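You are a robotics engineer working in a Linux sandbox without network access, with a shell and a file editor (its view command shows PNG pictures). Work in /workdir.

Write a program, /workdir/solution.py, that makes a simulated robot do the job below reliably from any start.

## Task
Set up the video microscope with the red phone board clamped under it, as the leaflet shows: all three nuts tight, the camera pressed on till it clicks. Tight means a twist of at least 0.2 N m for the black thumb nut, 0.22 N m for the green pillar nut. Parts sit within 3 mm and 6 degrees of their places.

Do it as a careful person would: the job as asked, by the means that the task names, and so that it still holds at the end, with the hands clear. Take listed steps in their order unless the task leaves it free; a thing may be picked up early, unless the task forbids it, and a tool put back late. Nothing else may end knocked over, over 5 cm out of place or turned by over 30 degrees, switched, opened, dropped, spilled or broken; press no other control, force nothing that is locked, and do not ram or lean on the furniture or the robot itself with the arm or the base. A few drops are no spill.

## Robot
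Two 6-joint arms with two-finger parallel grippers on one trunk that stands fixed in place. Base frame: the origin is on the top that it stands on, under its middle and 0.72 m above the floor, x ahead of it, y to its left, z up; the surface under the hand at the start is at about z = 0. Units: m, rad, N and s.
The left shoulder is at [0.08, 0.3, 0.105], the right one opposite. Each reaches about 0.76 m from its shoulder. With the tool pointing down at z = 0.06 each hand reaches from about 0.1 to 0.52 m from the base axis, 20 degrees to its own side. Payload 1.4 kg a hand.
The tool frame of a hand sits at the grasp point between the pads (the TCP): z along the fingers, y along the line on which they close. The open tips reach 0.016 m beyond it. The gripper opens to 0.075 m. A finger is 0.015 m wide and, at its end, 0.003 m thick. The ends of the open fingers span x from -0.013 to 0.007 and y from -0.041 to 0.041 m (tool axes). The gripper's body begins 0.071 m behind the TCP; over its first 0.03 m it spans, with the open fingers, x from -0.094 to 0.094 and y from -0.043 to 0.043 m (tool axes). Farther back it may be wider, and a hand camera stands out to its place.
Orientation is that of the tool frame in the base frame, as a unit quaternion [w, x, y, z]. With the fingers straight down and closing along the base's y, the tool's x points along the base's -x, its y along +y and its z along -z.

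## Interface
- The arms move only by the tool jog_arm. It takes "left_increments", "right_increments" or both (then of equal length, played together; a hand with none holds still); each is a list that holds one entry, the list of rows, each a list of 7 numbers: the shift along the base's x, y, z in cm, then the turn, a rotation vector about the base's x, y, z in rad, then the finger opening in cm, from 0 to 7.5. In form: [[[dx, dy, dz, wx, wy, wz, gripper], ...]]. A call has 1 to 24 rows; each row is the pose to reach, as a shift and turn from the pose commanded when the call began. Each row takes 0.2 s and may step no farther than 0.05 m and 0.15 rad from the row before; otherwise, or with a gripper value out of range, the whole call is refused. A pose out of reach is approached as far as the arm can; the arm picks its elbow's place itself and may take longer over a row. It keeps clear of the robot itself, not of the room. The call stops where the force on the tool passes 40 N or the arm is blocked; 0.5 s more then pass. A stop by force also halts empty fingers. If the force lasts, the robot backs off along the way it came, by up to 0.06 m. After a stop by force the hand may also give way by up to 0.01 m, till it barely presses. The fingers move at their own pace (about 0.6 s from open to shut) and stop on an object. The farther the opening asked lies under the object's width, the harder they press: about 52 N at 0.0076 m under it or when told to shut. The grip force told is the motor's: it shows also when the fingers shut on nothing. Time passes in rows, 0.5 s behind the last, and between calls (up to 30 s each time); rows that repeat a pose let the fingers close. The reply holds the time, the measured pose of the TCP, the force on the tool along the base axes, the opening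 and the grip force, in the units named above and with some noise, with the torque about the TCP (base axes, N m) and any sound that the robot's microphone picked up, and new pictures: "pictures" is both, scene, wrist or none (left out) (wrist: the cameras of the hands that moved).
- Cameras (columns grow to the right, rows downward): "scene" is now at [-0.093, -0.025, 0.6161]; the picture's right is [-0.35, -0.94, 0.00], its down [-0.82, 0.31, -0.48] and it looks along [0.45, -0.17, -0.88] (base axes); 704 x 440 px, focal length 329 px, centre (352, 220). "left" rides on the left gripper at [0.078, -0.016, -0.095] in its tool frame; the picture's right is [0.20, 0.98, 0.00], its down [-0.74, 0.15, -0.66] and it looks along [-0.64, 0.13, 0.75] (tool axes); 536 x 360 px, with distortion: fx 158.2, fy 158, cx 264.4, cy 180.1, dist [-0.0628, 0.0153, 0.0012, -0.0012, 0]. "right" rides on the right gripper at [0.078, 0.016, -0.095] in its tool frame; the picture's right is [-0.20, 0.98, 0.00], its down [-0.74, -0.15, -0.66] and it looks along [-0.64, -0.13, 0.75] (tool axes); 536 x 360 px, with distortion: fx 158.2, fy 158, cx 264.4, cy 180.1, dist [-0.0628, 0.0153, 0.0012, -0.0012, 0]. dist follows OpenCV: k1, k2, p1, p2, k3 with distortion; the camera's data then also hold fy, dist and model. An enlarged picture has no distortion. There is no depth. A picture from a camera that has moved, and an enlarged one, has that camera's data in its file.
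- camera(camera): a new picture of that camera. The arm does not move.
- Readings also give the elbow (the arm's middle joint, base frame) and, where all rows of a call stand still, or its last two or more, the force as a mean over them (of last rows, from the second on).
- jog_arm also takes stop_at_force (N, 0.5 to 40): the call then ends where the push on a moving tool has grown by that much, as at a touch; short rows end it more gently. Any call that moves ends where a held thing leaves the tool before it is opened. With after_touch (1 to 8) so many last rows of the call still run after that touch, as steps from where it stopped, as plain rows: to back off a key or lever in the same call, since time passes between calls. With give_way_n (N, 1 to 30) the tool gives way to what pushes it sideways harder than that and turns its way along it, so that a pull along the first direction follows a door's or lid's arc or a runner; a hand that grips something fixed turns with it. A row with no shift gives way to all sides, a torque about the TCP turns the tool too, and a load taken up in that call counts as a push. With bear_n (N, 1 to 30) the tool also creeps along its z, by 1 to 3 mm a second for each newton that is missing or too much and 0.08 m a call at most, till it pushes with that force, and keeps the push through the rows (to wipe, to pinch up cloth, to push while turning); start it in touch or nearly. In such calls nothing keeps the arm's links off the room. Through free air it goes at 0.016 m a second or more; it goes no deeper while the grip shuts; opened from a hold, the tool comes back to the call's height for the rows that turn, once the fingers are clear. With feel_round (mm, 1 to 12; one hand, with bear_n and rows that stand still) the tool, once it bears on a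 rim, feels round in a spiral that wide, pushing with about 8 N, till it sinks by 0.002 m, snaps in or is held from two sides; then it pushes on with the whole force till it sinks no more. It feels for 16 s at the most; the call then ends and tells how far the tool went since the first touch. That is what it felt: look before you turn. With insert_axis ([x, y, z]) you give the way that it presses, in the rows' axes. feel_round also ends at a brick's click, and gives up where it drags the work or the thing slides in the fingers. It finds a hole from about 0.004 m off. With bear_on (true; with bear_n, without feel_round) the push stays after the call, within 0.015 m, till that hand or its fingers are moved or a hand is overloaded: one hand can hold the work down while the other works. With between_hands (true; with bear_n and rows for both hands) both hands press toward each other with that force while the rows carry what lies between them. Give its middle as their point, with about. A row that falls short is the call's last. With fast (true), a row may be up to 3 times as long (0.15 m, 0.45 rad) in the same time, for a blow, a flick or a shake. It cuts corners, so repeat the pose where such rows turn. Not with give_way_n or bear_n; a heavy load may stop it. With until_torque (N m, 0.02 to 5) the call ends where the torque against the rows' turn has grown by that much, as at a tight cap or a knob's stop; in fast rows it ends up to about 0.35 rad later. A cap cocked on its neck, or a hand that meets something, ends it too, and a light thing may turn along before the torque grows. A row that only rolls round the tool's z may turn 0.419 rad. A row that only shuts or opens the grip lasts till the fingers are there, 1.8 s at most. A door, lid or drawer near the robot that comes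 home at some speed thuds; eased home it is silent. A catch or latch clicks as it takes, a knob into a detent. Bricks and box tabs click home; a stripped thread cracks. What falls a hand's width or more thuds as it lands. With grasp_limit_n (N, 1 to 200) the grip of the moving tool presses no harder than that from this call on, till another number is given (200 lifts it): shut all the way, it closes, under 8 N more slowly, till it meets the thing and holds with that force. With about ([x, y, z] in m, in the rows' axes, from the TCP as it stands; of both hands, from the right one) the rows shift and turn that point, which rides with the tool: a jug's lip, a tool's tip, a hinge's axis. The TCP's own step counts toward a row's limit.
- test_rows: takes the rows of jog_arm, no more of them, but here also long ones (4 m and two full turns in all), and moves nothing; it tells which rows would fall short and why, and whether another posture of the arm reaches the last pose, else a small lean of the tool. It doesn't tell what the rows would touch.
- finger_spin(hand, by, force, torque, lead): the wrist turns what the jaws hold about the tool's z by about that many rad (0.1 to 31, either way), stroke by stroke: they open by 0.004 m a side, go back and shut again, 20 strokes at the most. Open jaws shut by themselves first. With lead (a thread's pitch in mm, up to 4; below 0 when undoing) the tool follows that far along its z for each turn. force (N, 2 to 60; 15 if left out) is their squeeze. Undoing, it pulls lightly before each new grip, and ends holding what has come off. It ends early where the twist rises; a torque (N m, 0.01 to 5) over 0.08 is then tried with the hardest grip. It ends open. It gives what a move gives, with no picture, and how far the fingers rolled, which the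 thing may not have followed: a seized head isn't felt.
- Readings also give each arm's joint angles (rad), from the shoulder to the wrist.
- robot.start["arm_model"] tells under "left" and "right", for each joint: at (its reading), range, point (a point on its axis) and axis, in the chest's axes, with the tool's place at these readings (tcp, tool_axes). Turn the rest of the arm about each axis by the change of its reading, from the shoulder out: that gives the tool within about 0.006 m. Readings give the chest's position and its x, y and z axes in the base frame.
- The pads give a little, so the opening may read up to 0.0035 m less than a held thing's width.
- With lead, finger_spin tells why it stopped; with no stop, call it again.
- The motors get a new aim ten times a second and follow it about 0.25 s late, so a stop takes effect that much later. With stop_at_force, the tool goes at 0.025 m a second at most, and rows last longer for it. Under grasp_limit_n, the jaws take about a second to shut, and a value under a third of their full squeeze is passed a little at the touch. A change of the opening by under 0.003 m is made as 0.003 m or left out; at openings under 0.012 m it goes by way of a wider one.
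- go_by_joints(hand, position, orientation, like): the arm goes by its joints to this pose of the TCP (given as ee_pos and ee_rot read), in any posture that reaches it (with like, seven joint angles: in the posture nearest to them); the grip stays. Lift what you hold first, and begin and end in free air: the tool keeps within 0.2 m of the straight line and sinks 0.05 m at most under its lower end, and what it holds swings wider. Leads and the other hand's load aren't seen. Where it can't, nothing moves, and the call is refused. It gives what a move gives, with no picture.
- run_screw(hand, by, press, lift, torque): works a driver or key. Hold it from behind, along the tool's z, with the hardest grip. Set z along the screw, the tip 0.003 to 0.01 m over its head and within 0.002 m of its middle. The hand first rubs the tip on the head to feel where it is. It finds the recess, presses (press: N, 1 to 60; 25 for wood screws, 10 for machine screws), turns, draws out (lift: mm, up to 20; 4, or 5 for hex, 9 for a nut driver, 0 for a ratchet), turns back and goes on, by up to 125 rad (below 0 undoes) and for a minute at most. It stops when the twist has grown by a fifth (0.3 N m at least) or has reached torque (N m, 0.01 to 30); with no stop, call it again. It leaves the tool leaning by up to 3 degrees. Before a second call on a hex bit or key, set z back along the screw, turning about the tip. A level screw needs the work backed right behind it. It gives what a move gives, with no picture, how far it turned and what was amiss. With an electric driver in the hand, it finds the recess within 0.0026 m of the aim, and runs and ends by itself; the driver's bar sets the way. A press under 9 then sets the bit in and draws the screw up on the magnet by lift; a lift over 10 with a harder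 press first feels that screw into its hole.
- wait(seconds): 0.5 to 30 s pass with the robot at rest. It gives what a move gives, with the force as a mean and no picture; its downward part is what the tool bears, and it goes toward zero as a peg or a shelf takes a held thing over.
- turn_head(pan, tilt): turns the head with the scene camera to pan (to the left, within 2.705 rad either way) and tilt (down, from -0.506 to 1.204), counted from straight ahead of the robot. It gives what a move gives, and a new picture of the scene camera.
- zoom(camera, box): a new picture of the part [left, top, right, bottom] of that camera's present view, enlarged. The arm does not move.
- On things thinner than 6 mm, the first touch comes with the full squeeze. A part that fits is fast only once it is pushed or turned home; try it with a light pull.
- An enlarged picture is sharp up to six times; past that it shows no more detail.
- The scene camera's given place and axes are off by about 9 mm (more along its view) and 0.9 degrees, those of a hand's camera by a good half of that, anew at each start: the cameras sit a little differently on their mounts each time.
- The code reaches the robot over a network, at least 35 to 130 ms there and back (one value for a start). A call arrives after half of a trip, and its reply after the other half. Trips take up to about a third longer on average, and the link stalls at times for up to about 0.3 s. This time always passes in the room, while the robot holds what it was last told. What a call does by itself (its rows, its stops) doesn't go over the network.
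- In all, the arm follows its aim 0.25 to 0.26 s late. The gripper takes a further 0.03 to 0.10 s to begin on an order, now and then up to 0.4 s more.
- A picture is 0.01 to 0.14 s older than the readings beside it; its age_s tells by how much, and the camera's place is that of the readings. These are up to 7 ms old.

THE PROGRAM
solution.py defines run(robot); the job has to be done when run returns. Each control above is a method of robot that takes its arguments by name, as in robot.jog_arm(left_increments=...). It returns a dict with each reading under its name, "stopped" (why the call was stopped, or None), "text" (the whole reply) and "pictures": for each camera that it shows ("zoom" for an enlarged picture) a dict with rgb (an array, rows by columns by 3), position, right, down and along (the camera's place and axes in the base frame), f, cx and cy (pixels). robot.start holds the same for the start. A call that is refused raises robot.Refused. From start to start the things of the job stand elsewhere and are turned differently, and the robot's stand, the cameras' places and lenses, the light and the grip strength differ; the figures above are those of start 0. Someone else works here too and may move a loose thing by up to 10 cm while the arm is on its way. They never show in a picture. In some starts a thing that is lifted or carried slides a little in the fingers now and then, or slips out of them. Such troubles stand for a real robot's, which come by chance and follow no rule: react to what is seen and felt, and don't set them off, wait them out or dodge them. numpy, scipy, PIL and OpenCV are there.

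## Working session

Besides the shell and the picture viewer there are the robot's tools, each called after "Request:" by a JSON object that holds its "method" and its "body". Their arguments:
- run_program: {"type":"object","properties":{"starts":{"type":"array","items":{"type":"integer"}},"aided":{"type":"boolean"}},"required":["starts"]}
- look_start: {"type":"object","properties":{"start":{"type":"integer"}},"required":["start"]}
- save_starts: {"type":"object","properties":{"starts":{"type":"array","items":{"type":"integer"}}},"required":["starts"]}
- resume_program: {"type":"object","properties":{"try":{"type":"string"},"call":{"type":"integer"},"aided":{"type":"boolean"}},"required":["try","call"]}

Start 0 reads:
time: 0.0
left_ee_pos: [0.3977, 0.2967, 0.1123]
left_ee_rot: [-0.009, -0.001, 1.0, -0.002]
left_ft_force: [0.0, 0.6, 0.7]
left_torque: [-0.01, -0.01, 0.0]
left_width: 0.075
left_grasp_force: 0.1
left_joint angles: [0.005, 0.447, 0.0, 1.33, 1.382, 1.566, 0.009]
left_elbow: [0.1942, 0.2991, 0.3431]
right_ee_pos: [0.3991, -0.2965, 0.1186]
right_ee_rot: [-0.014, 0.002, 1.0, 0.003]
right_ft_force: [0.3, 0.0, -0.1]
right_torque: [0.01, 0.0, -0.01]
right_width: 0.075
right_grasp_force: 0.2
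right_joint angles: [0.007, 0.464, 0.0, 1.281, 1.424, 1.566, 0.01]
right_elbow: [0.1979, -0.299, 0.3409]
chest position: [0.0001, 0.0001, 0.1049]
chest axes: [[1.0, 0.0, 0.0], [0.0, 1.0, 0.0], [0.0, 0.0, 1.0]]
head pan, tilt: [-0.358, 1.066]
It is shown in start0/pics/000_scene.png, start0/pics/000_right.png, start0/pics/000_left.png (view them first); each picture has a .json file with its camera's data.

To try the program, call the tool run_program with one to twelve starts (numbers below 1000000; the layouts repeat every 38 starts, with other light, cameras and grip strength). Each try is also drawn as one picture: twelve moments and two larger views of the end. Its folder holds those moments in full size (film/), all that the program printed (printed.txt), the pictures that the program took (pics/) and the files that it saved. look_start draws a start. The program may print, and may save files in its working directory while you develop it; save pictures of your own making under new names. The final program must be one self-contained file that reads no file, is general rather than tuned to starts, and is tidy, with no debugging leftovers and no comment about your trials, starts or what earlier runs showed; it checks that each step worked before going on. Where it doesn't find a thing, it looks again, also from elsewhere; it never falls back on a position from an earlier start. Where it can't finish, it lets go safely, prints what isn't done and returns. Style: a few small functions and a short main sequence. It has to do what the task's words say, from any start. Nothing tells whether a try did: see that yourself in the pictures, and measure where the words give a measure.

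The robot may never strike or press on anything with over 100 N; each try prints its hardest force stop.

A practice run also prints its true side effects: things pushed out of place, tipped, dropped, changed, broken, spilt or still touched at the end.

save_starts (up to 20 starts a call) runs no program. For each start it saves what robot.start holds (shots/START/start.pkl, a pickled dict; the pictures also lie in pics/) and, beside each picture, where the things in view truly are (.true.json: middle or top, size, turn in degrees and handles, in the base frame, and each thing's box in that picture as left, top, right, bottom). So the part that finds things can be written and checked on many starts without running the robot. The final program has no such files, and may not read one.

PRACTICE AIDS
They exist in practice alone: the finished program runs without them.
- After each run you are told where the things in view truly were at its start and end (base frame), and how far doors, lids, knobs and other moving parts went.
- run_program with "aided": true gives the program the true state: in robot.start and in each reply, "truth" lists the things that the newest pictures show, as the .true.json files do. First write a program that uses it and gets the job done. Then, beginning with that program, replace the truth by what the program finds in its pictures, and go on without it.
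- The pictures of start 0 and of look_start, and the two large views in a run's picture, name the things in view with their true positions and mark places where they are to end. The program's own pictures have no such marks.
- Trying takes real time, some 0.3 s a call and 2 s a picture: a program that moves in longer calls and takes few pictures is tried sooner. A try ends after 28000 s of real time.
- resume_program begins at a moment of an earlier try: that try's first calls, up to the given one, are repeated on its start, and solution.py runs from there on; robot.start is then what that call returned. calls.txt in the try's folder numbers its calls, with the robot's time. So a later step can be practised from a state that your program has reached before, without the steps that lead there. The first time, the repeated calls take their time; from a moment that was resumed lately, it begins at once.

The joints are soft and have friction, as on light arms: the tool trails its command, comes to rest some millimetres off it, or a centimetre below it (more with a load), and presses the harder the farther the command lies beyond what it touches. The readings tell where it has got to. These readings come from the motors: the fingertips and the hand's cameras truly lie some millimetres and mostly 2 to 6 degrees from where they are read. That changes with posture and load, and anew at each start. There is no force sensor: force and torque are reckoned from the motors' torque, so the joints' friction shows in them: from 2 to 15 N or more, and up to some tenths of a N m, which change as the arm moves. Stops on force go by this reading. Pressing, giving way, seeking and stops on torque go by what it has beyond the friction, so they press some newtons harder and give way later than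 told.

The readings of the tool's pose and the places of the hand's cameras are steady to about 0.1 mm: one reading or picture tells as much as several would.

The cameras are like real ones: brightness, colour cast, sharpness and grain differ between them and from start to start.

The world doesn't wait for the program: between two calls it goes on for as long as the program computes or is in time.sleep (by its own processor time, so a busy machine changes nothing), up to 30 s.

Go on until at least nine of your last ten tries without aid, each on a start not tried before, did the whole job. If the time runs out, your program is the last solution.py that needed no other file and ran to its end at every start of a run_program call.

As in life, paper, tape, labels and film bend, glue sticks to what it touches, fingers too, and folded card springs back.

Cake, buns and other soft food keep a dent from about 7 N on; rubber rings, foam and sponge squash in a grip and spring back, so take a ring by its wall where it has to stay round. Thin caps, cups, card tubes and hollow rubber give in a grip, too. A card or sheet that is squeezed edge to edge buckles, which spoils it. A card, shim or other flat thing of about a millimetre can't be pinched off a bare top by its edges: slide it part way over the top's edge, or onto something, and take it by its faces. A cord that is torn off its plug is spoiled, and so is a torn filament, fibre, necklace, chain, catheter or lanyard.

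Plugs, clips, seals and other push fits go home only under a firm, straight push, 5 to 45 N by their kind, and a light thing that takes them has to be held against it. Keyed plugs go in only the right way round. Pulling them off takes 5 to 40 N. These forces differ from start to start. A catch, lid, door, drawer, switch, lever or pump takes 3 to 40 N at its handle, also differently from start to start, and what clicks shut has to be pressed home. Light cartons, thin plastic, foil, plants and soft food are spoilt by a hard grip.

```bash
cd /workdir; ls -laR . | head -50; nproc; free -g; python3 -c "import sys, numpy, scipy, cv2, PIL; print(sys.version, numpy.__version__, scipy.__version__, cv2.__version__)"
```

```text
.:
total 16
drwxr-xr-x  4 agent agent 4096 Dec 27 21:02 .
drwxr-xr-x 22 root  root  4096 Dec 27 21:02 ..
drwxr-xr-x  2 agent agent 4096 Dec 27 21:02 pics
drwxr-xr-x  3 agent agent 4096 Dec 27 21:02 start0

./pics:
total 8
drwxr-xr-x 2 agent agent 4096 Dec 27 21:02 .
drwxr-xr-x 4 agent agent 4096 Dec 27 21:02 ..

./start0:
total 12
drwxr-xr-x 3 agent agent 4096 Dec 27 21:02 .
drwxr-xr-x 4 agent agent 4096 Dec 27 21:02 ..
drwxr-xr-x 2 agent agent 4096 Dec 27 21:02 pics

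./start0/pics:
total 1056
drwxr-xr-x 2 agent agent   4096 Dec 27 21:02 .
drwxr-xr-x 3 agent agent   4096 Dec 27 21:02 ..
-rw-r--r-- 1 agent agent    277 Jan  1  1970 000_left.json
-rw-r--r-- 1 agent agent 300655 Jan  1  1970 000_left.png
-rw-r--r-- 1 agent agent    279 Jan  1  1970 000_right.json
-rw-r--r-- 1 agent agent 255918 Jan  1  1970 000_right.png
-rw-r--r-- 1 agent agent    197 Jan  1  1970 000_scene.json
-rw-r--r-- 1 agent agent 497926 Jan  1  1970 000_scene.png
2
               total        used        free      shared  buff/cache   available
Mem:               3           0           3           0           0           3
Swap:              0           0           0
3.13.15 (main, Aug  5 2026, 12:25:43) [GCC 15.3.0] 2.3.5 1.16.1 4.12.0
```

View /workdir/start0/pics/000_scene.png

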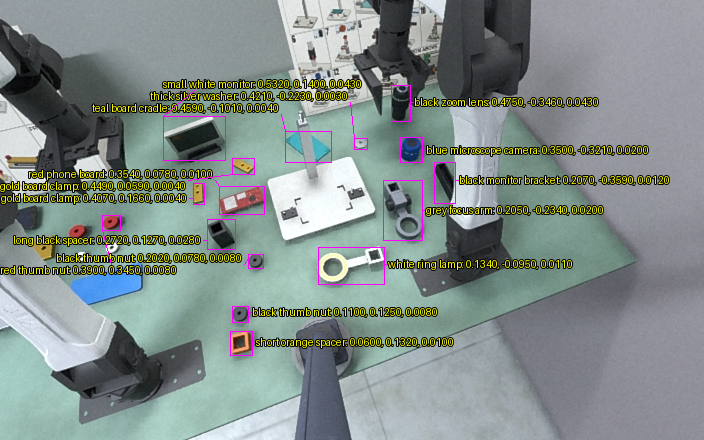

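View /workdir/start0/pics/000_right.png

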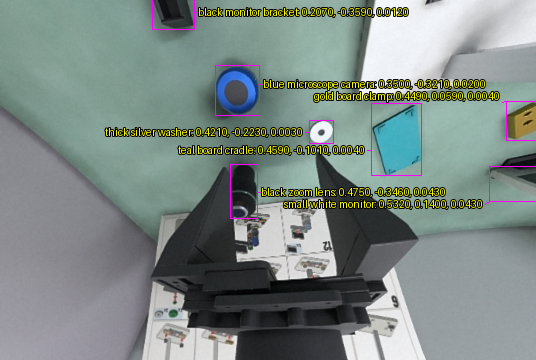

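View /workdir/start0/pics/000_left.png

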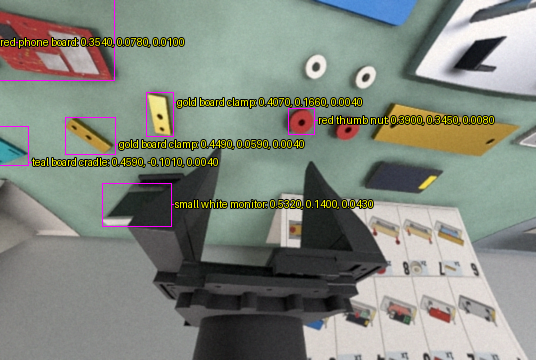

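```bash
cd /workdir; cat start0/pics/*.json; echo
cat > solution.py <<'EOF'
import pickle
def run(robot):
    print(robot.start.keys())
    print(robot.start['text'])
    print(robot.start['arm_model'])
    print([m for m in dir(robot) if not m.startswith('__')])
    r = robot.turn_head(pan=-0.358, tilt=0.6)
    print(r['text'])
    r = robot.turn_head(pan=0.0, tilt=0.9)
    r = robot.turn_head(pan=0.5, tilt=0.7)
    r = robot.turn_head(pan=0.0, tilt=1.2)
EOF
```

```text
{"position": [0.3216, 0.2807, 0.2084], "right": [-0.2066, 0.9784, -0.0017], "down": [0.749, 0.1593, 0.6431], "along": [0.6295, 0.1316, -0.7658], "f": 158.2, "cx": 264.4, "cy": 180.1, "fy": 158.0, "dist": [-0.0628, 0.0153, 0.0012, -0.0012, 0], "model": "radial", "age_s": 0.075}{"position": [0.3244, -0.2814, 0.2163], "right": [0.2046, 0.9789, -0.0008], "down": [0.7562, -0.1575, 0.6352], "along": [0.6216, -0.1305, -0.7724], "f": 158.2, "cx": 264.4, "cy": 180.1, "fy": 158.0, "dist": [-0.0628, 0.0153, 0.0012, -0.0012, 0], "model": "radial", "age_s": 0.07}{"position": [-0.093, -0.025, 0.6161], "right": [-0.3506, -0.9365, 0.0], "down": [-0.82, 0.3069, -0.4832], "along": [0.4525, -0.1694, -0.8755], "f": 328.8, "cx": 352.0, "cy": 220.0, "age_s": 0.078}
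```

Request:
{"method": "run_program", "body": {"starts": [0], "aided": true}}

```text
start 0: the program ran to its end; ended at 6 s after 4 calls; force stops 0; side effects: none; picture: runs/001_start0/film.png
truly, at the start (base frame, m): teal board cradle middle [0.459, -0.101, 0.004], turned -153.0 degrees; red phone board middle [0.354, 0.078, 0.01], turned -87.0 degrees; gold board clamp middle [0.449, 0.059, 0.004], turned -140.0 degrees; gold board clamp middle [0.407, 0.166, 0.004], turned -5.0 degrees; long black spacer middle [0.272, 0.127, 0.028], turned 99.0 degrees; short orange spacer middle [0.06, 0.132, 0.01], turned -96.0 degrees; white ring lamp middle [0.134, -0.095, 0.011], turned 176.0 degrees; grey focus arm middle [0.205, -0.234, 0.02], turned -90.0 degrees; black zoom lens middle [0.475, -0.346, 0.043], turned -148.0 degrees; black monitor bracket middle [0.207, -0.359, 0.012], turned -4.0 degrees; thick silver washer middle [0.421, -0.223, 0.003], turned 121.0 degrees; small white monitor middle [0.532, 0.14, 0.043], turned -81.0 degrees; black thumb nut middle [0.202, 0.078, 0.008], turned -40.0 degrees; black thumb nut middle [0.11, 0.125, 0.008], turned 57.0 degrees; blue microscope camera middle [0.35, -0.321, 0.02], turned -67.0 degrees; red thumb nut middle [0.39, 0.345, 0.008], turned -90.0 degrees
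truly, at the end (base frame, m): teal board cradle middle [0.459, -0.101, 0.004], turned -153.0 degrees; red phone board middle [0.354, 0.078, 0.01], turned -87.0 degrees; gold board clamp middle [0.449, 0.059, 0.004], turned -140.0 degrees; gold board clamp middle [0.407, 0.166, 0.004], turned -5.0 degrees; long black spacer middle [0.272, 0.127, 0.028], turned 99.0 degrees; short orange spacer middle [0.06, 0.132, 0.01], turned -96.0 degrees; white ring lamp middle [0.134, -0.095, 0.011], turned 176.0 degrees; grey focus arm middle [0.205, -0.234, 0.02], turned -90.0 degrees; black zoom lens middle [0.475, -0.346, 0.043], turned -148.0 degrees; black monitor bracket middle [0.207, -0.359, 0.012], turned -4.0 degrees; thick silver washer middle [0.421, -0.223, 0.003], turned 121.0 degrees; small white monitor middle [0.532, 0.14, 0.043], turned -81.0 degrees; black thumb nut middle [0.202, 0.078, 0.008], turned -40.0 degrees; black thumb nut middle [0.11, 0.125, 0.008], turned 57.0 degrees; blue microscope camera middle [0.35, -0.321, 0.02], turned -67.0 degrees; red thumb nut middle [0.39, 0.345, 0.008], turned -90.0 degrees
0.007, 0.464, 0.0, 1.281, 1.424, 1.566, 0.01]
right_elbow: [0.1979, -0.299, 0.3409]
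chest position: [0.0001, 0.0001, 0.1049]
chest axes: [[1.0, 0.0, 0.0], [0.0, 1.0, 0.0], [0.0, 0.0, 1.0]]
head pan, tilt: [-0.358, 1.066]
{'left': {'at': [0.00593, 0.44646, 0.0, 1.33064, 1.38195, 1.56573, 0.00838], 'range': [[-2.58309, 3.01942], [-1.53589, 2.05949], [0.0, 0.0], [0.03491, 3.05433], [-1.53589, 1.53589], [0.03491, 3.10669], [-2.05949, 2.05949]], 'point': [[0.06, 0.3, -0.0409], [0.08, 0.2999, 0.0], [0.08, 0.2999, 0.0], [0.194, 0.2992, 0.2382], [0.4461, 0.2977, 0.2467], [0.4843, 0.2975, 0.172], [0.4442, 0.2976, 0.1374]], 'axis': [[0.0, 0.0, -1.0], [0.0059, 1.0, 0.0], [0.0, 0.0, 0.0], [0.0059, 1.0, 0.0], [0.0059, 1.0, 0.0], [0.9998, -0.0059, -0.0176], [0.0176, 0.0049, 0.9998]], 'slides': [False, False, False, False, False, False, False], 'tcp': [0.3979, 0.2968, 0.0072], 'tool_axes': [[-0.9998, -0.0024, 0.0176], [-0.0025, 1.0, -0.0049], [-0.0176, -0.0049, -0.9998]]}, 'right': {'at': [0.00663, 0.46391, 0.0, 1.28107, 1.42506, 1.56521, 0.0096], 'range': [[-2.58309, 3.01942], [-1.53589, 2.05949], [0.0, 0.0], [0.03491, 3.05433], [-1.53589, 1.53589], [0.03491, 3.10669], [-2.05949, 2.05949]], 'point': [[0.06, -0.3, -0.0409], [0.08, -0.2998, 0.0], [0.08, -0.2998, 0.0], [0.1981, -0.2991, 0.2361], [0.4498, -0.2974, 0.2528], [0.4872, -0.2972, 0.1777], [0.4467, -0.2972, 0.1435]], 'axis': [[0.0, 0.0, 1.0], [-0.0067, 1.0, 0.0], [0.0, 0.0, 0.0], [-0.0067, 1.0, 0.0], [-0.0067, 1.0, 0.0], [-0.9996, -0.0067, 0.0284], [-0.0284, 0.0053, -0.9996]], 'slides': [False, False, False, False, False, False, False], 'tcp': [0.399, -0.2964, 0.0138], 'tool_axes': [[-0.9996, 0.003, 0.0284], [0.0031, 1.0, 0.0052], [-0.0284, 0.0053, -0.9996]]}}
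['Refused', '_answer', '_n', 'start']
time: 1.4
left_ee_pos: [0.3977, 0.2965, 0.1123]
left_ee_rot: [-0.009, -0.001, 1.0, -0.002]
left_ft_force: [0.2, 0.6, -0.7]
left_torque: [0.02, -0.01, 0.01]
left_width: 0.075
left_grasp_force: 0.1
left_joint angles: [0.007, 0.447, 0.0, 1.33, 1.382, 1.566, 0.009]
left_elbow: [0.1942, 0.2991, 0.3431]
right_ee_pos: [0.3992, -0.2963, 0.1186]
right_ee_rot: [-0.014, 0.001, 1.0, 0.003]
right_ft_force: [-0.3, 0.3, 1.2]
right_torque: [0.03, 0.01, -0.01]
right_width: 0.075
right_grasp_force: 0.1
right_joint angles: [0.007, 0.464, 0.0, 1.281, 1.424, 1.566, 0.01]
right_elbow: [0.1979, -0.299, 0.3409]
chest position: [0.0001, 0.0001, 0.1049]
chest axes: [[1.0, 0.0, 0.0], [0.0, 1.0, 0.0], [0.0, 0.0, 1.0]]
head pan, tilt: [-0.358, 0.6]
```

Request:
{"method": "save_starts", "body": {"starts": [0,1,2,3,4,5,6,7,8,9,10,11,12,13,14,15,16,17,18,19]}}

```text
shots/0: start.pkl, pics/000_scene.true.json, pics/000_right.true.json, pics/000_left.true.json
shots/1: start.pkl, pics/000_scene.true.json, pics/000_right.true.json, pics/000_left.true.json
shots/2: start.pkl, pics/000_scene.true.json, pics/000_right.true.json, pics/000_left.true.json
shots/3: start.pkl, pics/000_scene.true.json, pics/000_right.true.json, pics/000_left.true.json
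shots/4: start.pkl, pics/000_scene.true.json, pics/000_right.true.json, pics/000_left.true.json
shots/5: start.pkl, pics/000_scene.true.json, pics/000_right.true.json, pics/000_left.true.json
shots/6: start.pkl, pics/000_scene.true.json, pics/000_right.true.json, pics/000_left.true.json
shots/7: start.pkl, pics/000_scene.true.json, pics/000_right.true.json, pics/000_left.true.json
shots/8: start.pkl, pics/000_scene.true.json, pics/000_right.true.json, pics/000_left.true.json
shots/9: start.pkl, pics/000_scene.true.json, pics/000_right.true.json, pics/000_left.true.json
shots/10: start.pkl, pics/000_scene.true.json, pics/000_right.true.json, pics/000_left.true.json
shots/11: start.pkl, pics/000_scene.true.json, pics/000_right.true.json, pics/000_left.true.json
shots/12: start.pkl, pics/000_scene.true.json, pics/000_right.true.json, pics/000_left.true.json
shots/13: start.pkl, pics/000_scene.true.json, pics/000_right.true.json, pics/000_left.true.json
shots/14: start.pkl, pics/000_scene.true.json, pics/000_right.true.json, pics/000_left.true.json
shots/15: start.pkl, pics/000_scene.true.json, pics/000_right.true.json, pics/000_left.true.json
shots/16: start.pkl, pics/000_scene.true.json, pics/000_right.true.json, pics/000_left.true.json
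shots/17: start.pkl, pics/000_scene.true.json, pics/000_right.true.json, pics/000_left.true.json
shots/18: start.pkl, pics/000_scene.true.json, pics/000_right.true.json, pics/000_left.true.json
shots/19: start.pkl, pics/000_scene.true.json, pics/000_right.true.json, pics/000_left.true.json
```

```bash
cd /workdir; ls -R runs/001_start0; cat runs/001_start0/calls.txt; head -c 1500 runs/001_start0/printed.txt; cat shots/0/pics/000_scene.true.json
```

```text
runs/001_start0:
calls.txt
film
film.png
pics
printed.txt
solution.py

runs/001_start0/film:
00_0s.png
01_0s.png
02_1s.png
03_1s.png
04_3s.png
05_3s.png
06_4s.png
07_4s.png
08_6s.png
09_6s.png
10_6s.png
11_6s.png

runs/001_start0/pics:
000_left.json
000_left.png
000_right.json
000_right.png
000_scene.json
000_scene.png
001_scene.json
001_scene.png
002_scene.json
002_scene.png
003_scene.json
003_scene.png
004_scene.json
004_scene.png
1 1.4 s turn_head
2 2.7 s turn_head
3 4.2 s turn_head
4 5.6 s turn_head
dict_keys(['stopped', 'text', 'time', 'left_ee_pos', 'left_ee_rot', 'left_ft_force', 'left_torque', 'left_width', 'left_grasp_force', 'left_joint angles', 'left_elbow', 'right_ee_pos', 'right_ee_rot', 'right_ft_force', 'right_torque', 'right_width', 'right_grasp_force', 'right_joint angles', 'right_elbow', 'chest position', 'chest axes', 'head pan, tilt', 'truth', 'pictures', 'arm_model'])
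time: 0.0
left_ee_pos: [0.3977, 0.2967, 0.1123]
left_ee_rot: [-0.009, -0.001, 1.0, -0.002]
left_ft_force: [0.0, 0.6, 0.7]
left_torque: [-0.01, -0.01, 0.0]
left_width: 0.075
left_grasp_force: 0.1
left_joint angles: [0.005, 0.447, 0.0, 1.33, 1.382, 1.566, 0.009]
left_elbow: [0.1942, 0.2991, 0.3431]
right_ee_pos: [0.3991, -0.2965, 0.1186]
right_ee_rot: [-0.014, 0.002, 1.0, 0.003]
right_ft_force: [0.3, 0.0, -0.1]
right_torque: [0.01, 0.0, -0.01]
right_width: 0.075
right_grasp_force: 0.2
right_joint angles: [0.007, 0.464, 0.0, 1.281, 1.424, 1.566, 0.01]
right_elbow: [0.1979, -0.299, 0.3409]
chest position: [0.0001, 0.0001, 0.1049]
chest axes: [[1.0, 0.0, 0.0], [0.0, 1.0, 0.0], [0.0, 0.0, 1.0]]
head pan, tilt: [-0.358, 1.066]
{'left': {'at': [0.00593, 0.44646, 0.0, 1.33064, 1.38195, 1.56573, 0.00838], 'range': [[-2.58309, 3.01942], [-1.53589, 2.05949], [0.0, 0.0], [0.03491, 3.05433], [-1.53589, 1.53589], [0.03491, 3.10669], [-2.05949, 2.05949]], 'point': [[0.06, 0.3, -0.0409], [0.08, 0.2999, 0.0], [0.08, 0.2999, 0.0], [0.194, 0.2992, 0.2382], [0.4461, 0.2977, 0.2467], [0.4843, 0.2975, 0.172], [0.{"time_s": 0.0, "things": [{"name": "teal board cradle", "centre": [0.459, -0.101, 0.004], "size": [0.104, 0.056, 0.007], "yaw": -153.0, "tilt": 0, "foot_top_z": [0.0, 0.007], "box": [285, 131, 331, 162]}, {"name": "red phone board", "centre": [0.354, 0.078, 0.01], "size": [0.092, 0.04, 0.003], "yaw": -87.0, "tilt": 0, "foot_top_z": [0.008, 0.011], "box": [219, 186, 264, 214]}, {"name": "gold board clamp", "centre": [0.449, 0.059, 0.004], "size": [0.049, 0.02, 0.008], "yaw": -140.0, "tilt": 0, "foot_top_z": [0.0, 0.008], "box": [232, 158, 254, 174]}, {"name": "gold board clamp", "centre": [0.407, 0.166, 0.004], "size": [0.049, 0.02, 0.008], "yaw": -5.0, "tilt": 0, "foot_top_z": [0.0, 0.008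], "box": [193, 183, 204, 204]}, {"name": "long black spacer", "centre": [0.272, 0.127, 0.028], "size": [0.03, 0.03, 0.055], "yaw": 99.0, "tilt": 0, "foot_top_z": [0.0, 0.055], "box": [207, 219, 235, 249]}, {"name": "short orange spacer", "centre": [0.06, 0.132, 0.01], "size": [0.03, 0.03, 0.02], "yaw": -96.0, "tilt": 0, "foot_top_z": [0.0, 0.02], "box": [230, 331, 252, 355]}, {"name": "white ring lamp", "centre": [0.134, -0.095, 0.011], "size": [0.058, 0.127, 0.022], "yaw": 176.0, "tilt": 0, "foot_top_z": [0.0, 0.022], "box": [318, 247, 384, 284]}, {"name": "grey focus arm", "centre": [0.205, -0.234, 0.02], "size": [0.052, 0.124, 0.04], "yaw": -90.0, "tilt": 0, "foot_top_z": [0.0, 0.04], "box": [383, 180, 422, 240]}, {"name": "black zoom lens", "centre": [0.475, -0.346, 0.043], "size": [0.044, 0.044, 0.086], "yaw": -148.0, "tilt": 0, "foot_top_z": [0.0, 0.086], "box": [391, 85, 410, 121]}, {"name": "black monitor bracket", "centre": [0.207, -0.359, 0.012], "size": [0.158, 0.03, 0.024], "yaw": -4.0, "tilt": 0, "foot_top_z": [0.0, 0.024], "box": [434, 162, 455, 203]}, {"name": "thick silver washer", "centre": [0.421, -0.223, 0.003], "size": [0.032, 0.032, 0.005], "yaw": 121.0, "tilt": 0, "foot_top_z": [0.0, 0.005], "box": [354, 138, 367, 149]}, {"name": "small white monitor", "centre": [0.532, 0.14, 0.043], "size": [0.11, 0.014, 0.078], "yaw": -81.0, "tilt": 0, "foot_top_z": [0.004, 0.082], "box": [163, 116, 225, 160]}, {"name": "black thumb nut", "centre": [0.202, 0.078, 0.008], "size": [0.026, 0.026, 0.015], "yaw": -40.0, "tilt": 0, "foot_top_z": [0.0, 0.015], "box": [248, 254, 263, 268]}, {"name": "black thumb nut", "centre": [0.11, 0.125, 0.008], "size": [0.026, 0.026, 0.015], "yaw": 57.0, "tilt": 0, "foot_top_z": [0.0, 0.015], "box": [232, 306, 248, 322]}, {"name": "blue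 microscope camera", "centre": [0.35, -0.321, 0.02], "size": [0.044, 0.044, 0.04], "yaw": -67.0, "tilt": 0, "foot_top_z": [0.0, 0.04], "box": [400, 137, 422, 162]}, {"name": "red thumb nut", "centre": [0.39, 0.345, 0.008], "size": [0.03, 0.03, 0.015], "yaw": -90.0, "tilt": 0, "foot_top_z": [0.0, 0.015], "box": [102, 215, 120, 230]}]}
```

View /workdir/runs/001_start0/film.png

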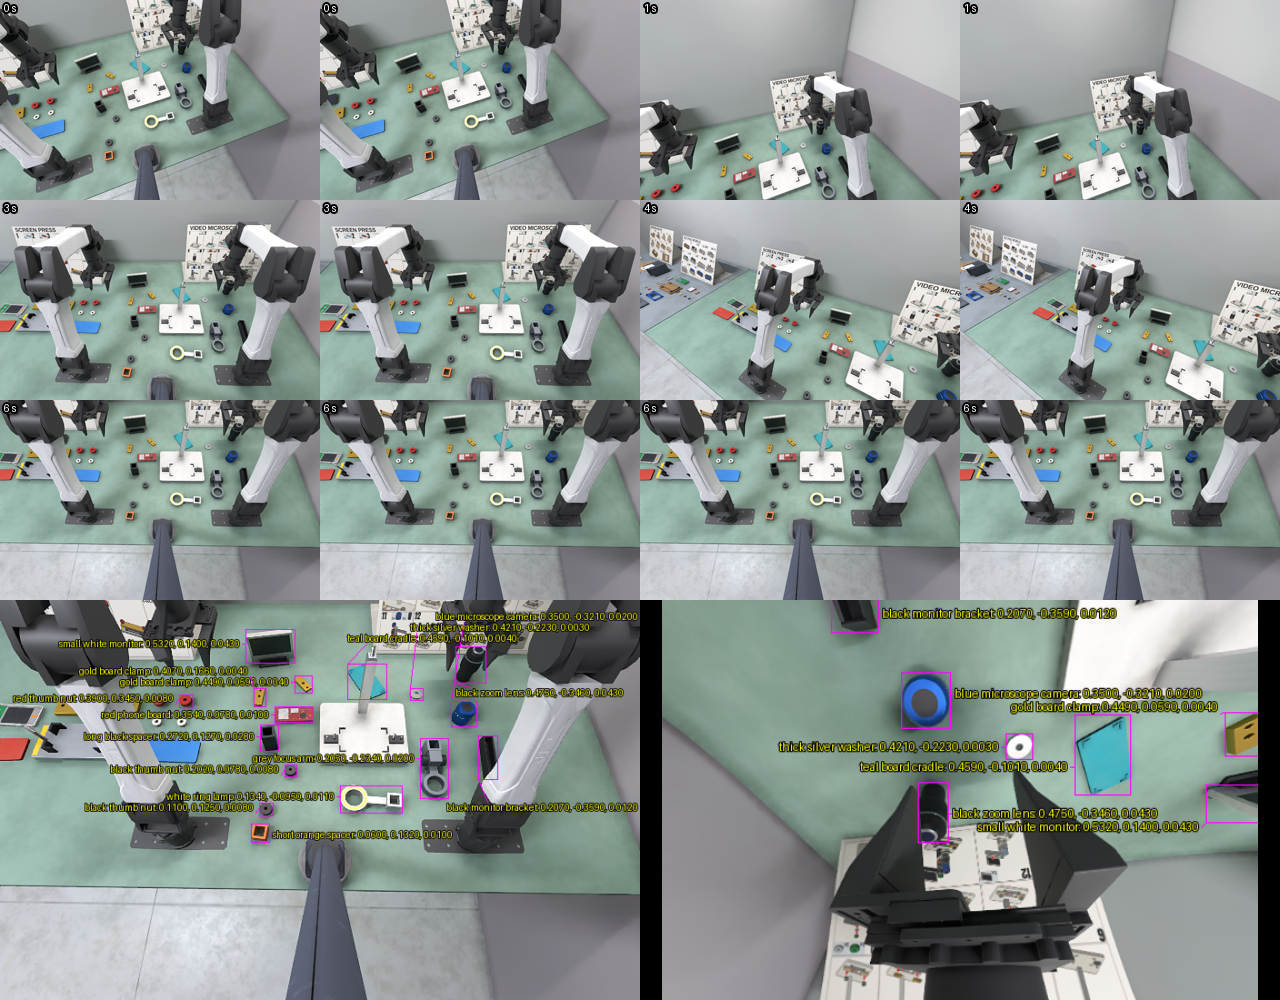

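```bash
cd /workdir; cat > solution.py <<'EOF'
import numpy as np
def run(robot):
    rows=[[0,0,min(i*3,12),0,0,0,7.5] for i in range(1,5)]
    rows+=[[-i*1.5,-i*2.8,12,0,0,0,7.5] for i in range(1,11)]
    r=robot.jog_arm(right_increments=[rows])
    print(r['text'])
    r = robot.turn_head(pan=-0.3, tilt=0.6)
    r = robot.zoom(camera='scene', box=[220,130,480,330])
    p=r['pictures']['zoom']; print({k:v for k,v in p.items() if k!='rgb'}, p['rgb'].shape)
    for y in (150,205,260):
      for x in (250,340):
        r = robot.zoom(camera='scene', box=[x,y,x+110,y+70])
        p=r['pictures']['zoom']; print({k:v for k,v in p.items() if k!='rgb'}, p['rgb'].shape, r['time'])
EOF
```

```text
(no output)
```

Request:
{"method": "run_program", "body": {"starts": [0], "aided": true}}

```text
start 0: the program crashed; ended at 2 s after 4 calls; force stops 0; side effects: none; picture: runs/003_start0/film.png
truly, at the start (base frame, m): teal board cradle middle [0.459, -0.101, 0.004], turned -153.0 degrees; red phone board middle [0.354, 0.078, 0.01], turned -87.0 degrees; gold board clamp middle [0.449, 0.059, 0.004], turned -140.0 degrees; gold board clamp middle [0.407, 0.166, 0.004], turned -5.0 degrees; long black spacer middle [0.272, 0.127, 0.028], turned 99.0 degrees; short orange spacer middle [0.06, 0.132, 0.01], turned -96.0 degrees; white ring lamp middle [0.134, -0.095, 0.011], turned 176.0 degrees; grey focus arm middle [0.205, -0.234, 0.02], turned -90.0 degrees; black zoom lens middle [0.475, -0.346, 0.043], turned -148.0 degrees; black monitor bracket middle [0.207, -0.359, 0.012], turned -4.0 degrees; thick silver washer middle [0.421, -0.223, 0.003], turned 121.0 degrees; small white monitor middle [0.532, 0.14, 0.043], turned -81.0 degrees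; black thumb nut middle [0.202, 0.078, 0.008], turned -40.0 degrees; black thumb nut middle [0.11, 0.125, 0.008], turned 57.0 degrees; blue microscope camera middle [0.35, -0.321, 0.02], turned -67.0 degrees; red thumb nut middle [0.39, 0.345, 0.008], turned -90.0 degrees
truly, at the end (base frame, m): teal board cradle middle [0.459, -0.101, 0.004], turned -153.0 degrees; red phone board middle [0.354, 0.078, 0.01], turned -87.0 degrees; gold board clamp middle [0.449, 0.059, 0.004], turned -140.0 degrees; gold board clamp middle [0.407, 0.166, 0.004], turned -5.0 degrees; long black spacer middle [0.272, 0.127, 0.028], turned 99.0 degrees; grey focus arm middle [0.205, -0.234, 0.02], turned -90.0 degrees; black zoom lens middle [0.475, -0.346, 0.043], turned -148.0 degrees; black monitor bracket middle [0.207, -0.359, 0.012], turned -4.0 degrees; thick silver washer middle [0.421, -0.223, 0.003], turned 121.0 degrees; small white monitor middle [0.532, 0.14, 0.043], turned -81.0 degrees; blue microscope camera middle [0.35, -0.321, 0.02], turned -67.0 degrees; red thumb nut middle [0.39, 0.345, 0.008], turned -90.0 degrees; white collar middle [0.33, 0.345, 0.005], turned -90.0 degrees; red thumb nut middle [0.39, 0.41, 0.008], turned -90.0 degrees; white collar middle [0.33, 0.405, 0.005], turned -90.0 degrees; blue press pad middle [0.253, 0.357, 0.003], turned -92.0 degrees
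time: 0.8
left_ee_pos: [0.3977, 0.2966, 0.1123]
left_ee_rot: [-0.009, -0.001, 1.0, -0.002]
left_ft_force: [0.2, 0.6, -0.7]
left_torque: [0.02, -0.01, 0.01]
left_width: 0.075
left_grasp_force: 0.1
left_joint angles: [0.007, 0.447, 0.0, 1.33, 1.382, 1.566, 0.009]
left_elbow: [0.1942, 0.2991, 0.3431]
right_ee_pos: [0.3975, -0.2954, 0.146]
right_ee_rot: [-0.012, 0.001, 1.0, 0.003]
right_ft_force: [-3.1, -0.3, -2.1]
right_torque: [0.03, -0.06, 0.01]
right_width: 0.075
right_grasp_force: 0.0
right_joint angles: [0.009, 0.469, 0.0, 1.166, 1.532, 1.566, 0.01]
right_elbow: [0.1991, -0.2989, 0.3411]
right hand out of reach, approached as far as the arm can: row 1 (row 1: joint 4 at its end (1 is at the shoulder); short by 0.004 m and 0.0 rad)
right joints allow a turn about the tool's z of: [2.094, -2.094]
chest position: [0.0001, 0.0001, 0.1049]
chest axes: [[1.0, 0.0, 0.0], [0.0, 1.0, 0.0], [0.0, 0.0, 1.0]]
head pan, tilt: [-0.358, 1.066]
{'position': array([-0.0655, -0.0292,  0.6568]), 'right': array([-0.2958, -0.9553,  0.    ]), 'down': array([-0.5384,  0.1667, -0.826 ]), 'along': array([ 0.7891, -0.2443, -0.5636]), 'f': 723.4, 'cx': 356.4, 'cy': 198.0, 'age_s': 0.085} (440, 704, 3)
Traceback (most recent call last):
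  File "solution.py", line 13, in run
    p=r['pictures']['zoom']; print({k:v for k,v in p.items() if k!='rgb'}, p['rgb'].shape, r['time'])
                                                                                           ~^^^^^^^^
KeyError: 'time'
```

```bash
cd /workdir; cat > solution.py <<'EOF'
import numpy as np
def run(robot):
    rows=[[-i*1.0,0,i*1.0,0,-0.1*i,0,7.5] for i in range(1,6)]
    r=robot.jog_arm(right_increments=[rows])
    rows=[[-i*1.5,-i*2.8,0,0,0,-0.1*i,7.5] for i in range(1,11)]
    r=robot.jog_arm(right_increments=[rows])
    print(r['text'])
    r = robot.turn_head(pan=-0.3, tilt=0.6)
    r = robot.zoom(camera='scene', box=[220,130,480,330])
    print(r.keys(), r['text'])
    p=r['pictures']['zoom']; print({k:v for k,v in p.items() if k!='rgb'}, p['rgb'].shape)
    for y in (150,205,260):
      for x in (250,340):
        r = robot.zoom(camera='scene', box=[x,y,x+110,y+70])
        p=r['pictures']['zoom']; print({k:v for k,v in p.items() if k!='rgb'}, p['rgb'].shape)
    print(robot.wait(seconds=0.5)['time'])
EOF
```

```text
(no output)
```

Request:
{"method": "run_program", "body": {"starts": [0]}}

```text
start 0: the program ran to its end; ended at 7 s after 11 calls; force stops 0; side effects: none; picture: runs/004_start0/film.png
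truly, at the start (base frame, m): teal board cradle middle [0.459, -0.101, 0.004], turned -153.0 degrees; red phone board middle [0.354, 0.078, 0.01], turned -87.0 degrees; gold board clamp middle [0.449, 0.059, 0.004], turned -140.0 degrees; gold board clamp middle [0.407, 0.166, 0.004], turned -5.0 degrees; long black spacer middle [0.272, 0.127, 0.028], turned 99.0 degrees; short orange spacer middle [0.06, 0.132, 0.01], turned -96.0 degrees; white ring lamp middle [0.134, -0.095, 0.011], turned 176.0 degrees; grey focus arm middle [0.205, -0.234, 0.02], turned -90.0 degrees; black zoom lens middle [0.475, -0.346, 0.043], turned -148.0 degrees; black monitor bracket middle [0.207, -0.359, 0.012], turned -4.0 degrees; thick silver washer middle [0.421, -0.223, 0.003], turned 121.0 degrees; small white monitor middle [0.532, 0.14, 0.043], turned -81.0 degrees; black thumb nut middle [0.202, 0.078, 0.008], turned -40.0 degrees; black thumb nut middle [0.11, 0.125, 0.008], turned 57.0 degrees; blue microscope camera middle [0.35, -0.321, 0.02], turned -67.0 degrees; red thumb nut middle [0.39, 0.345, 0.008], turned -90.0 degrees
truly, at the end (base frame, m): teal board cradle middle [0.459, -0.101, 0.004], turned -153.0 degrees; red phone board middle [0.354, 0.078, 0.01], turned -87.0 degrees; gold board clamp middle [0.449, 0.059, 0.004], turned -140.0 degrees; gold board clamp middle [0.407, 0.166, 0.004], turned -5.0 degrees; long black spacer middle [0.272, 0.127, 0.028], turned 99.0 degrees; grey focus arm middle [0.205, -0.234, 0.02], turned -90.0 degrees; black zoom lens middle [0.475, -0.346, 0.043], turned -148.0 degrees; black monitor bracket middle [0.207, -0.359, 0.012], turned -4.0 degrees; thick silver washer middle [0.421, -0.223, 0.003], turned 121.0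 degrees; small white monitor middle [0.532, 0.14, 0.043], turned -81.0 degrees; blue microscope camera middle [0.35, -0.321, 0.02], turned -67.0 degrees; green pillar nut middle [0.217, -0.459, 0.008], turned 144.0 degrees; red thumb nut middle [0.39, 0.345, 0.008], turned -90.0 degrees; white collar middle [0.33, 0.345, 0.005], turned -90.0 degrees; red thumb nut middle [0.39, 0.41, 0.008], turned -90.0 degrees; white collar middle [0.33, 0.405, 0.005], turned -90.0 degrees
ow: [0.1942, 0.2991, 0.3431]
right_ee_pos: [0.2043, -0.5611, 0.17]
right_ee_rot: [0.205, 0.45, 0.864, -0.092]
right_ft_force: [2.6, 10.0, 2.1]
right_torque: [-1.1, 0.26, 0.05]
right_width: 0.0744
right_grasp_force: 0.1
right_joint angles: [-1.094, -0.134, 0.0, 1.791, 1.04, 1.487, -0.115]
right_elbow: [0.0532, -0.2861, 0.367]
right joints allow a turn about the tool's z of: [2.269, -1.92]
chest position: [0.0001, 0.0001, 0.1049]
chest axes: [[1.0, 0.0, 0.0], [0.0, 1.0, -0.0001], [0.0, 0.0001, 1.0]]
head pan, tilt: [-0.358, 1.066]
dict_keys(['stopped', 'text', '2.20 times; it has an f, cx and cy of its own', 'pictures']) 2.20 times; it has an f, cx and cy of its own
{'position': array([-0.0655, -0.029 ,  0.6565]), 'right': array([-2.945e-01, -9.557e-01,  1.000e-04]), 'down': array([-0.5407,  0.1666, -0.8246]), 'along': array([ 0.788 , -0.2429, -0.5658]), 'f': 723.4, 'cx': 356.4, 'cy': 198.0, 'age_s': 0.085} (440, 704, 3)
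{'position': array([-0.0655, -0.029 ,  0.6565]), 'right': array([-2.945e-01, -9.557e-01,  1.000e-04]), 'down': array([-0.5407,  0.1665, -0.8246]), 'along': array([ 0.788 , -0.2429, -0.5657]), 'f': 2067.0, 'cx': 647.4, 'cy': 440.0, 'age_s': 0.085} (440, 704, 3)
{'position': array([-0.0655, -0.029 ,  0.6565]), 'right': array([-2.945e-01, -9.557e-01,  1.000e-04]), 'down': array([-0.5407,  0.1665, -0.8246]), 'along': array([ 0.788 , -0.2429, -0.5657]), 'f': 2067.0, 'cx': 81.7, 'cy': 440.0, 'age_s': 0.085} (440, 704, 3)
{'position': array([-0.0655, -0.029 ,  0.6565]), 'right': array([-2.945e-01, -9.557e-01,  1.000e-04]), 'down': array([-0.5407,  0.1665, -0.8246]), 'along': array([ 0.788 , -0.2429, -0.5657]), 'f': 2067.0, 'cx': 647.4, 'cy': 94.3, 'age_s': 0.096} (440, 704, 3)
{'position': array([-0.0655, -0.029 ,  0.6565]), 'right': array([-2.945e-01, -9.557e-01,  1.000e-04]), 'down': array([-0.5407,  0.1665, -0.8246]), 'along': array([ 0.788 , -0.2429, -0.5657]), 'f': 2067.0, 'cx': 81.7, 'cy': 94.3, 'age_s': 0.073} (440, 704, 3)
{'position': array([-0.0655, -0.029 ,  0.6565]), 'right': array([-2.945e-01, -9.557e-01,  1.000e-04]), 'down': array([-0.5407,  0.1665, -0.8246]), 'along': array([ 0.788 , -0.2429, -0.5657]), 'f': 2067.0, 'cx': 647.4, 'cy': -251.4, 'age_s': 0.073} (440, 704, 3)
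{'position': array([-0.0655, -0.029 ,  0.6565]), 'right': array([-2.945e-01, -9.557e-01,  1.000e-04]), 'down': array([-0.5407,  0.1665, -0.8246]), 'along': array([ 0.788 , -0.2429, -0.5657]), 'f': 2067.0, 'cx': 81.7, 'cy': -251.4, 'age_s': 0.083} (440, 704, 3)
7.4
```

```bash
cd /workdir; ls runs/004_start0/pics; cat runs/004_start0/calls.txt; python3 -c "
import cv2, numpy as np, glob
fs=sorted(glob.glob('runs/004_start0/pics/*zoom*.png'))
print(fs)
ims=[cv2.imread(f) for f in fs]
big=np.zeros((440+692,704+566,3),np.uint8)
k=1
for y in (0,346,692):
  for x in (0,566):
    big[y:y+440,x:x+704]=ims[k];k+=1
cv2.imwrite('leaf.png',big)
"
```

```text
000_left.json
000_left.png
000_right.json
000_right.png
000_scene.json
000_scene.png
003_scene.json
003_scene.png
004_zoom.json
004_zoom.png
005_zoom.json
005_zoom.png
006_zoom.json
006_zoom.png
007_zoom.json
007_zoom.png
008_zoom.json
008_zoom.png
009_zoom.json
009_zoom.png
010_zoom.json
010_zoom.png
1 1.6 s jog_arm
2 4.2 s jog_arm
3 5.6 s turn_head
4 5.7 s zoom
5 5.8 s zoom
6 5.9 s zoom
7 6.0 s zoom
8 6.1 s zoom
9 6.2 s zoom
10 6.3 s zoom
11 7.4 s wait
['runs/004_start0/pics/004_zoom.png', 'runs/004_start0/pics/005_zoom.png', 'runs/004_start0/pics/006_zoom.png', 'runs/004_start0/pics/007_zoom.png', 'runs/004_start0/pics/008_zoom.png', 'runs/004_start0/pics/009_zoom.png', 'runs/004_start0/pics/010_zoom.png']
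```

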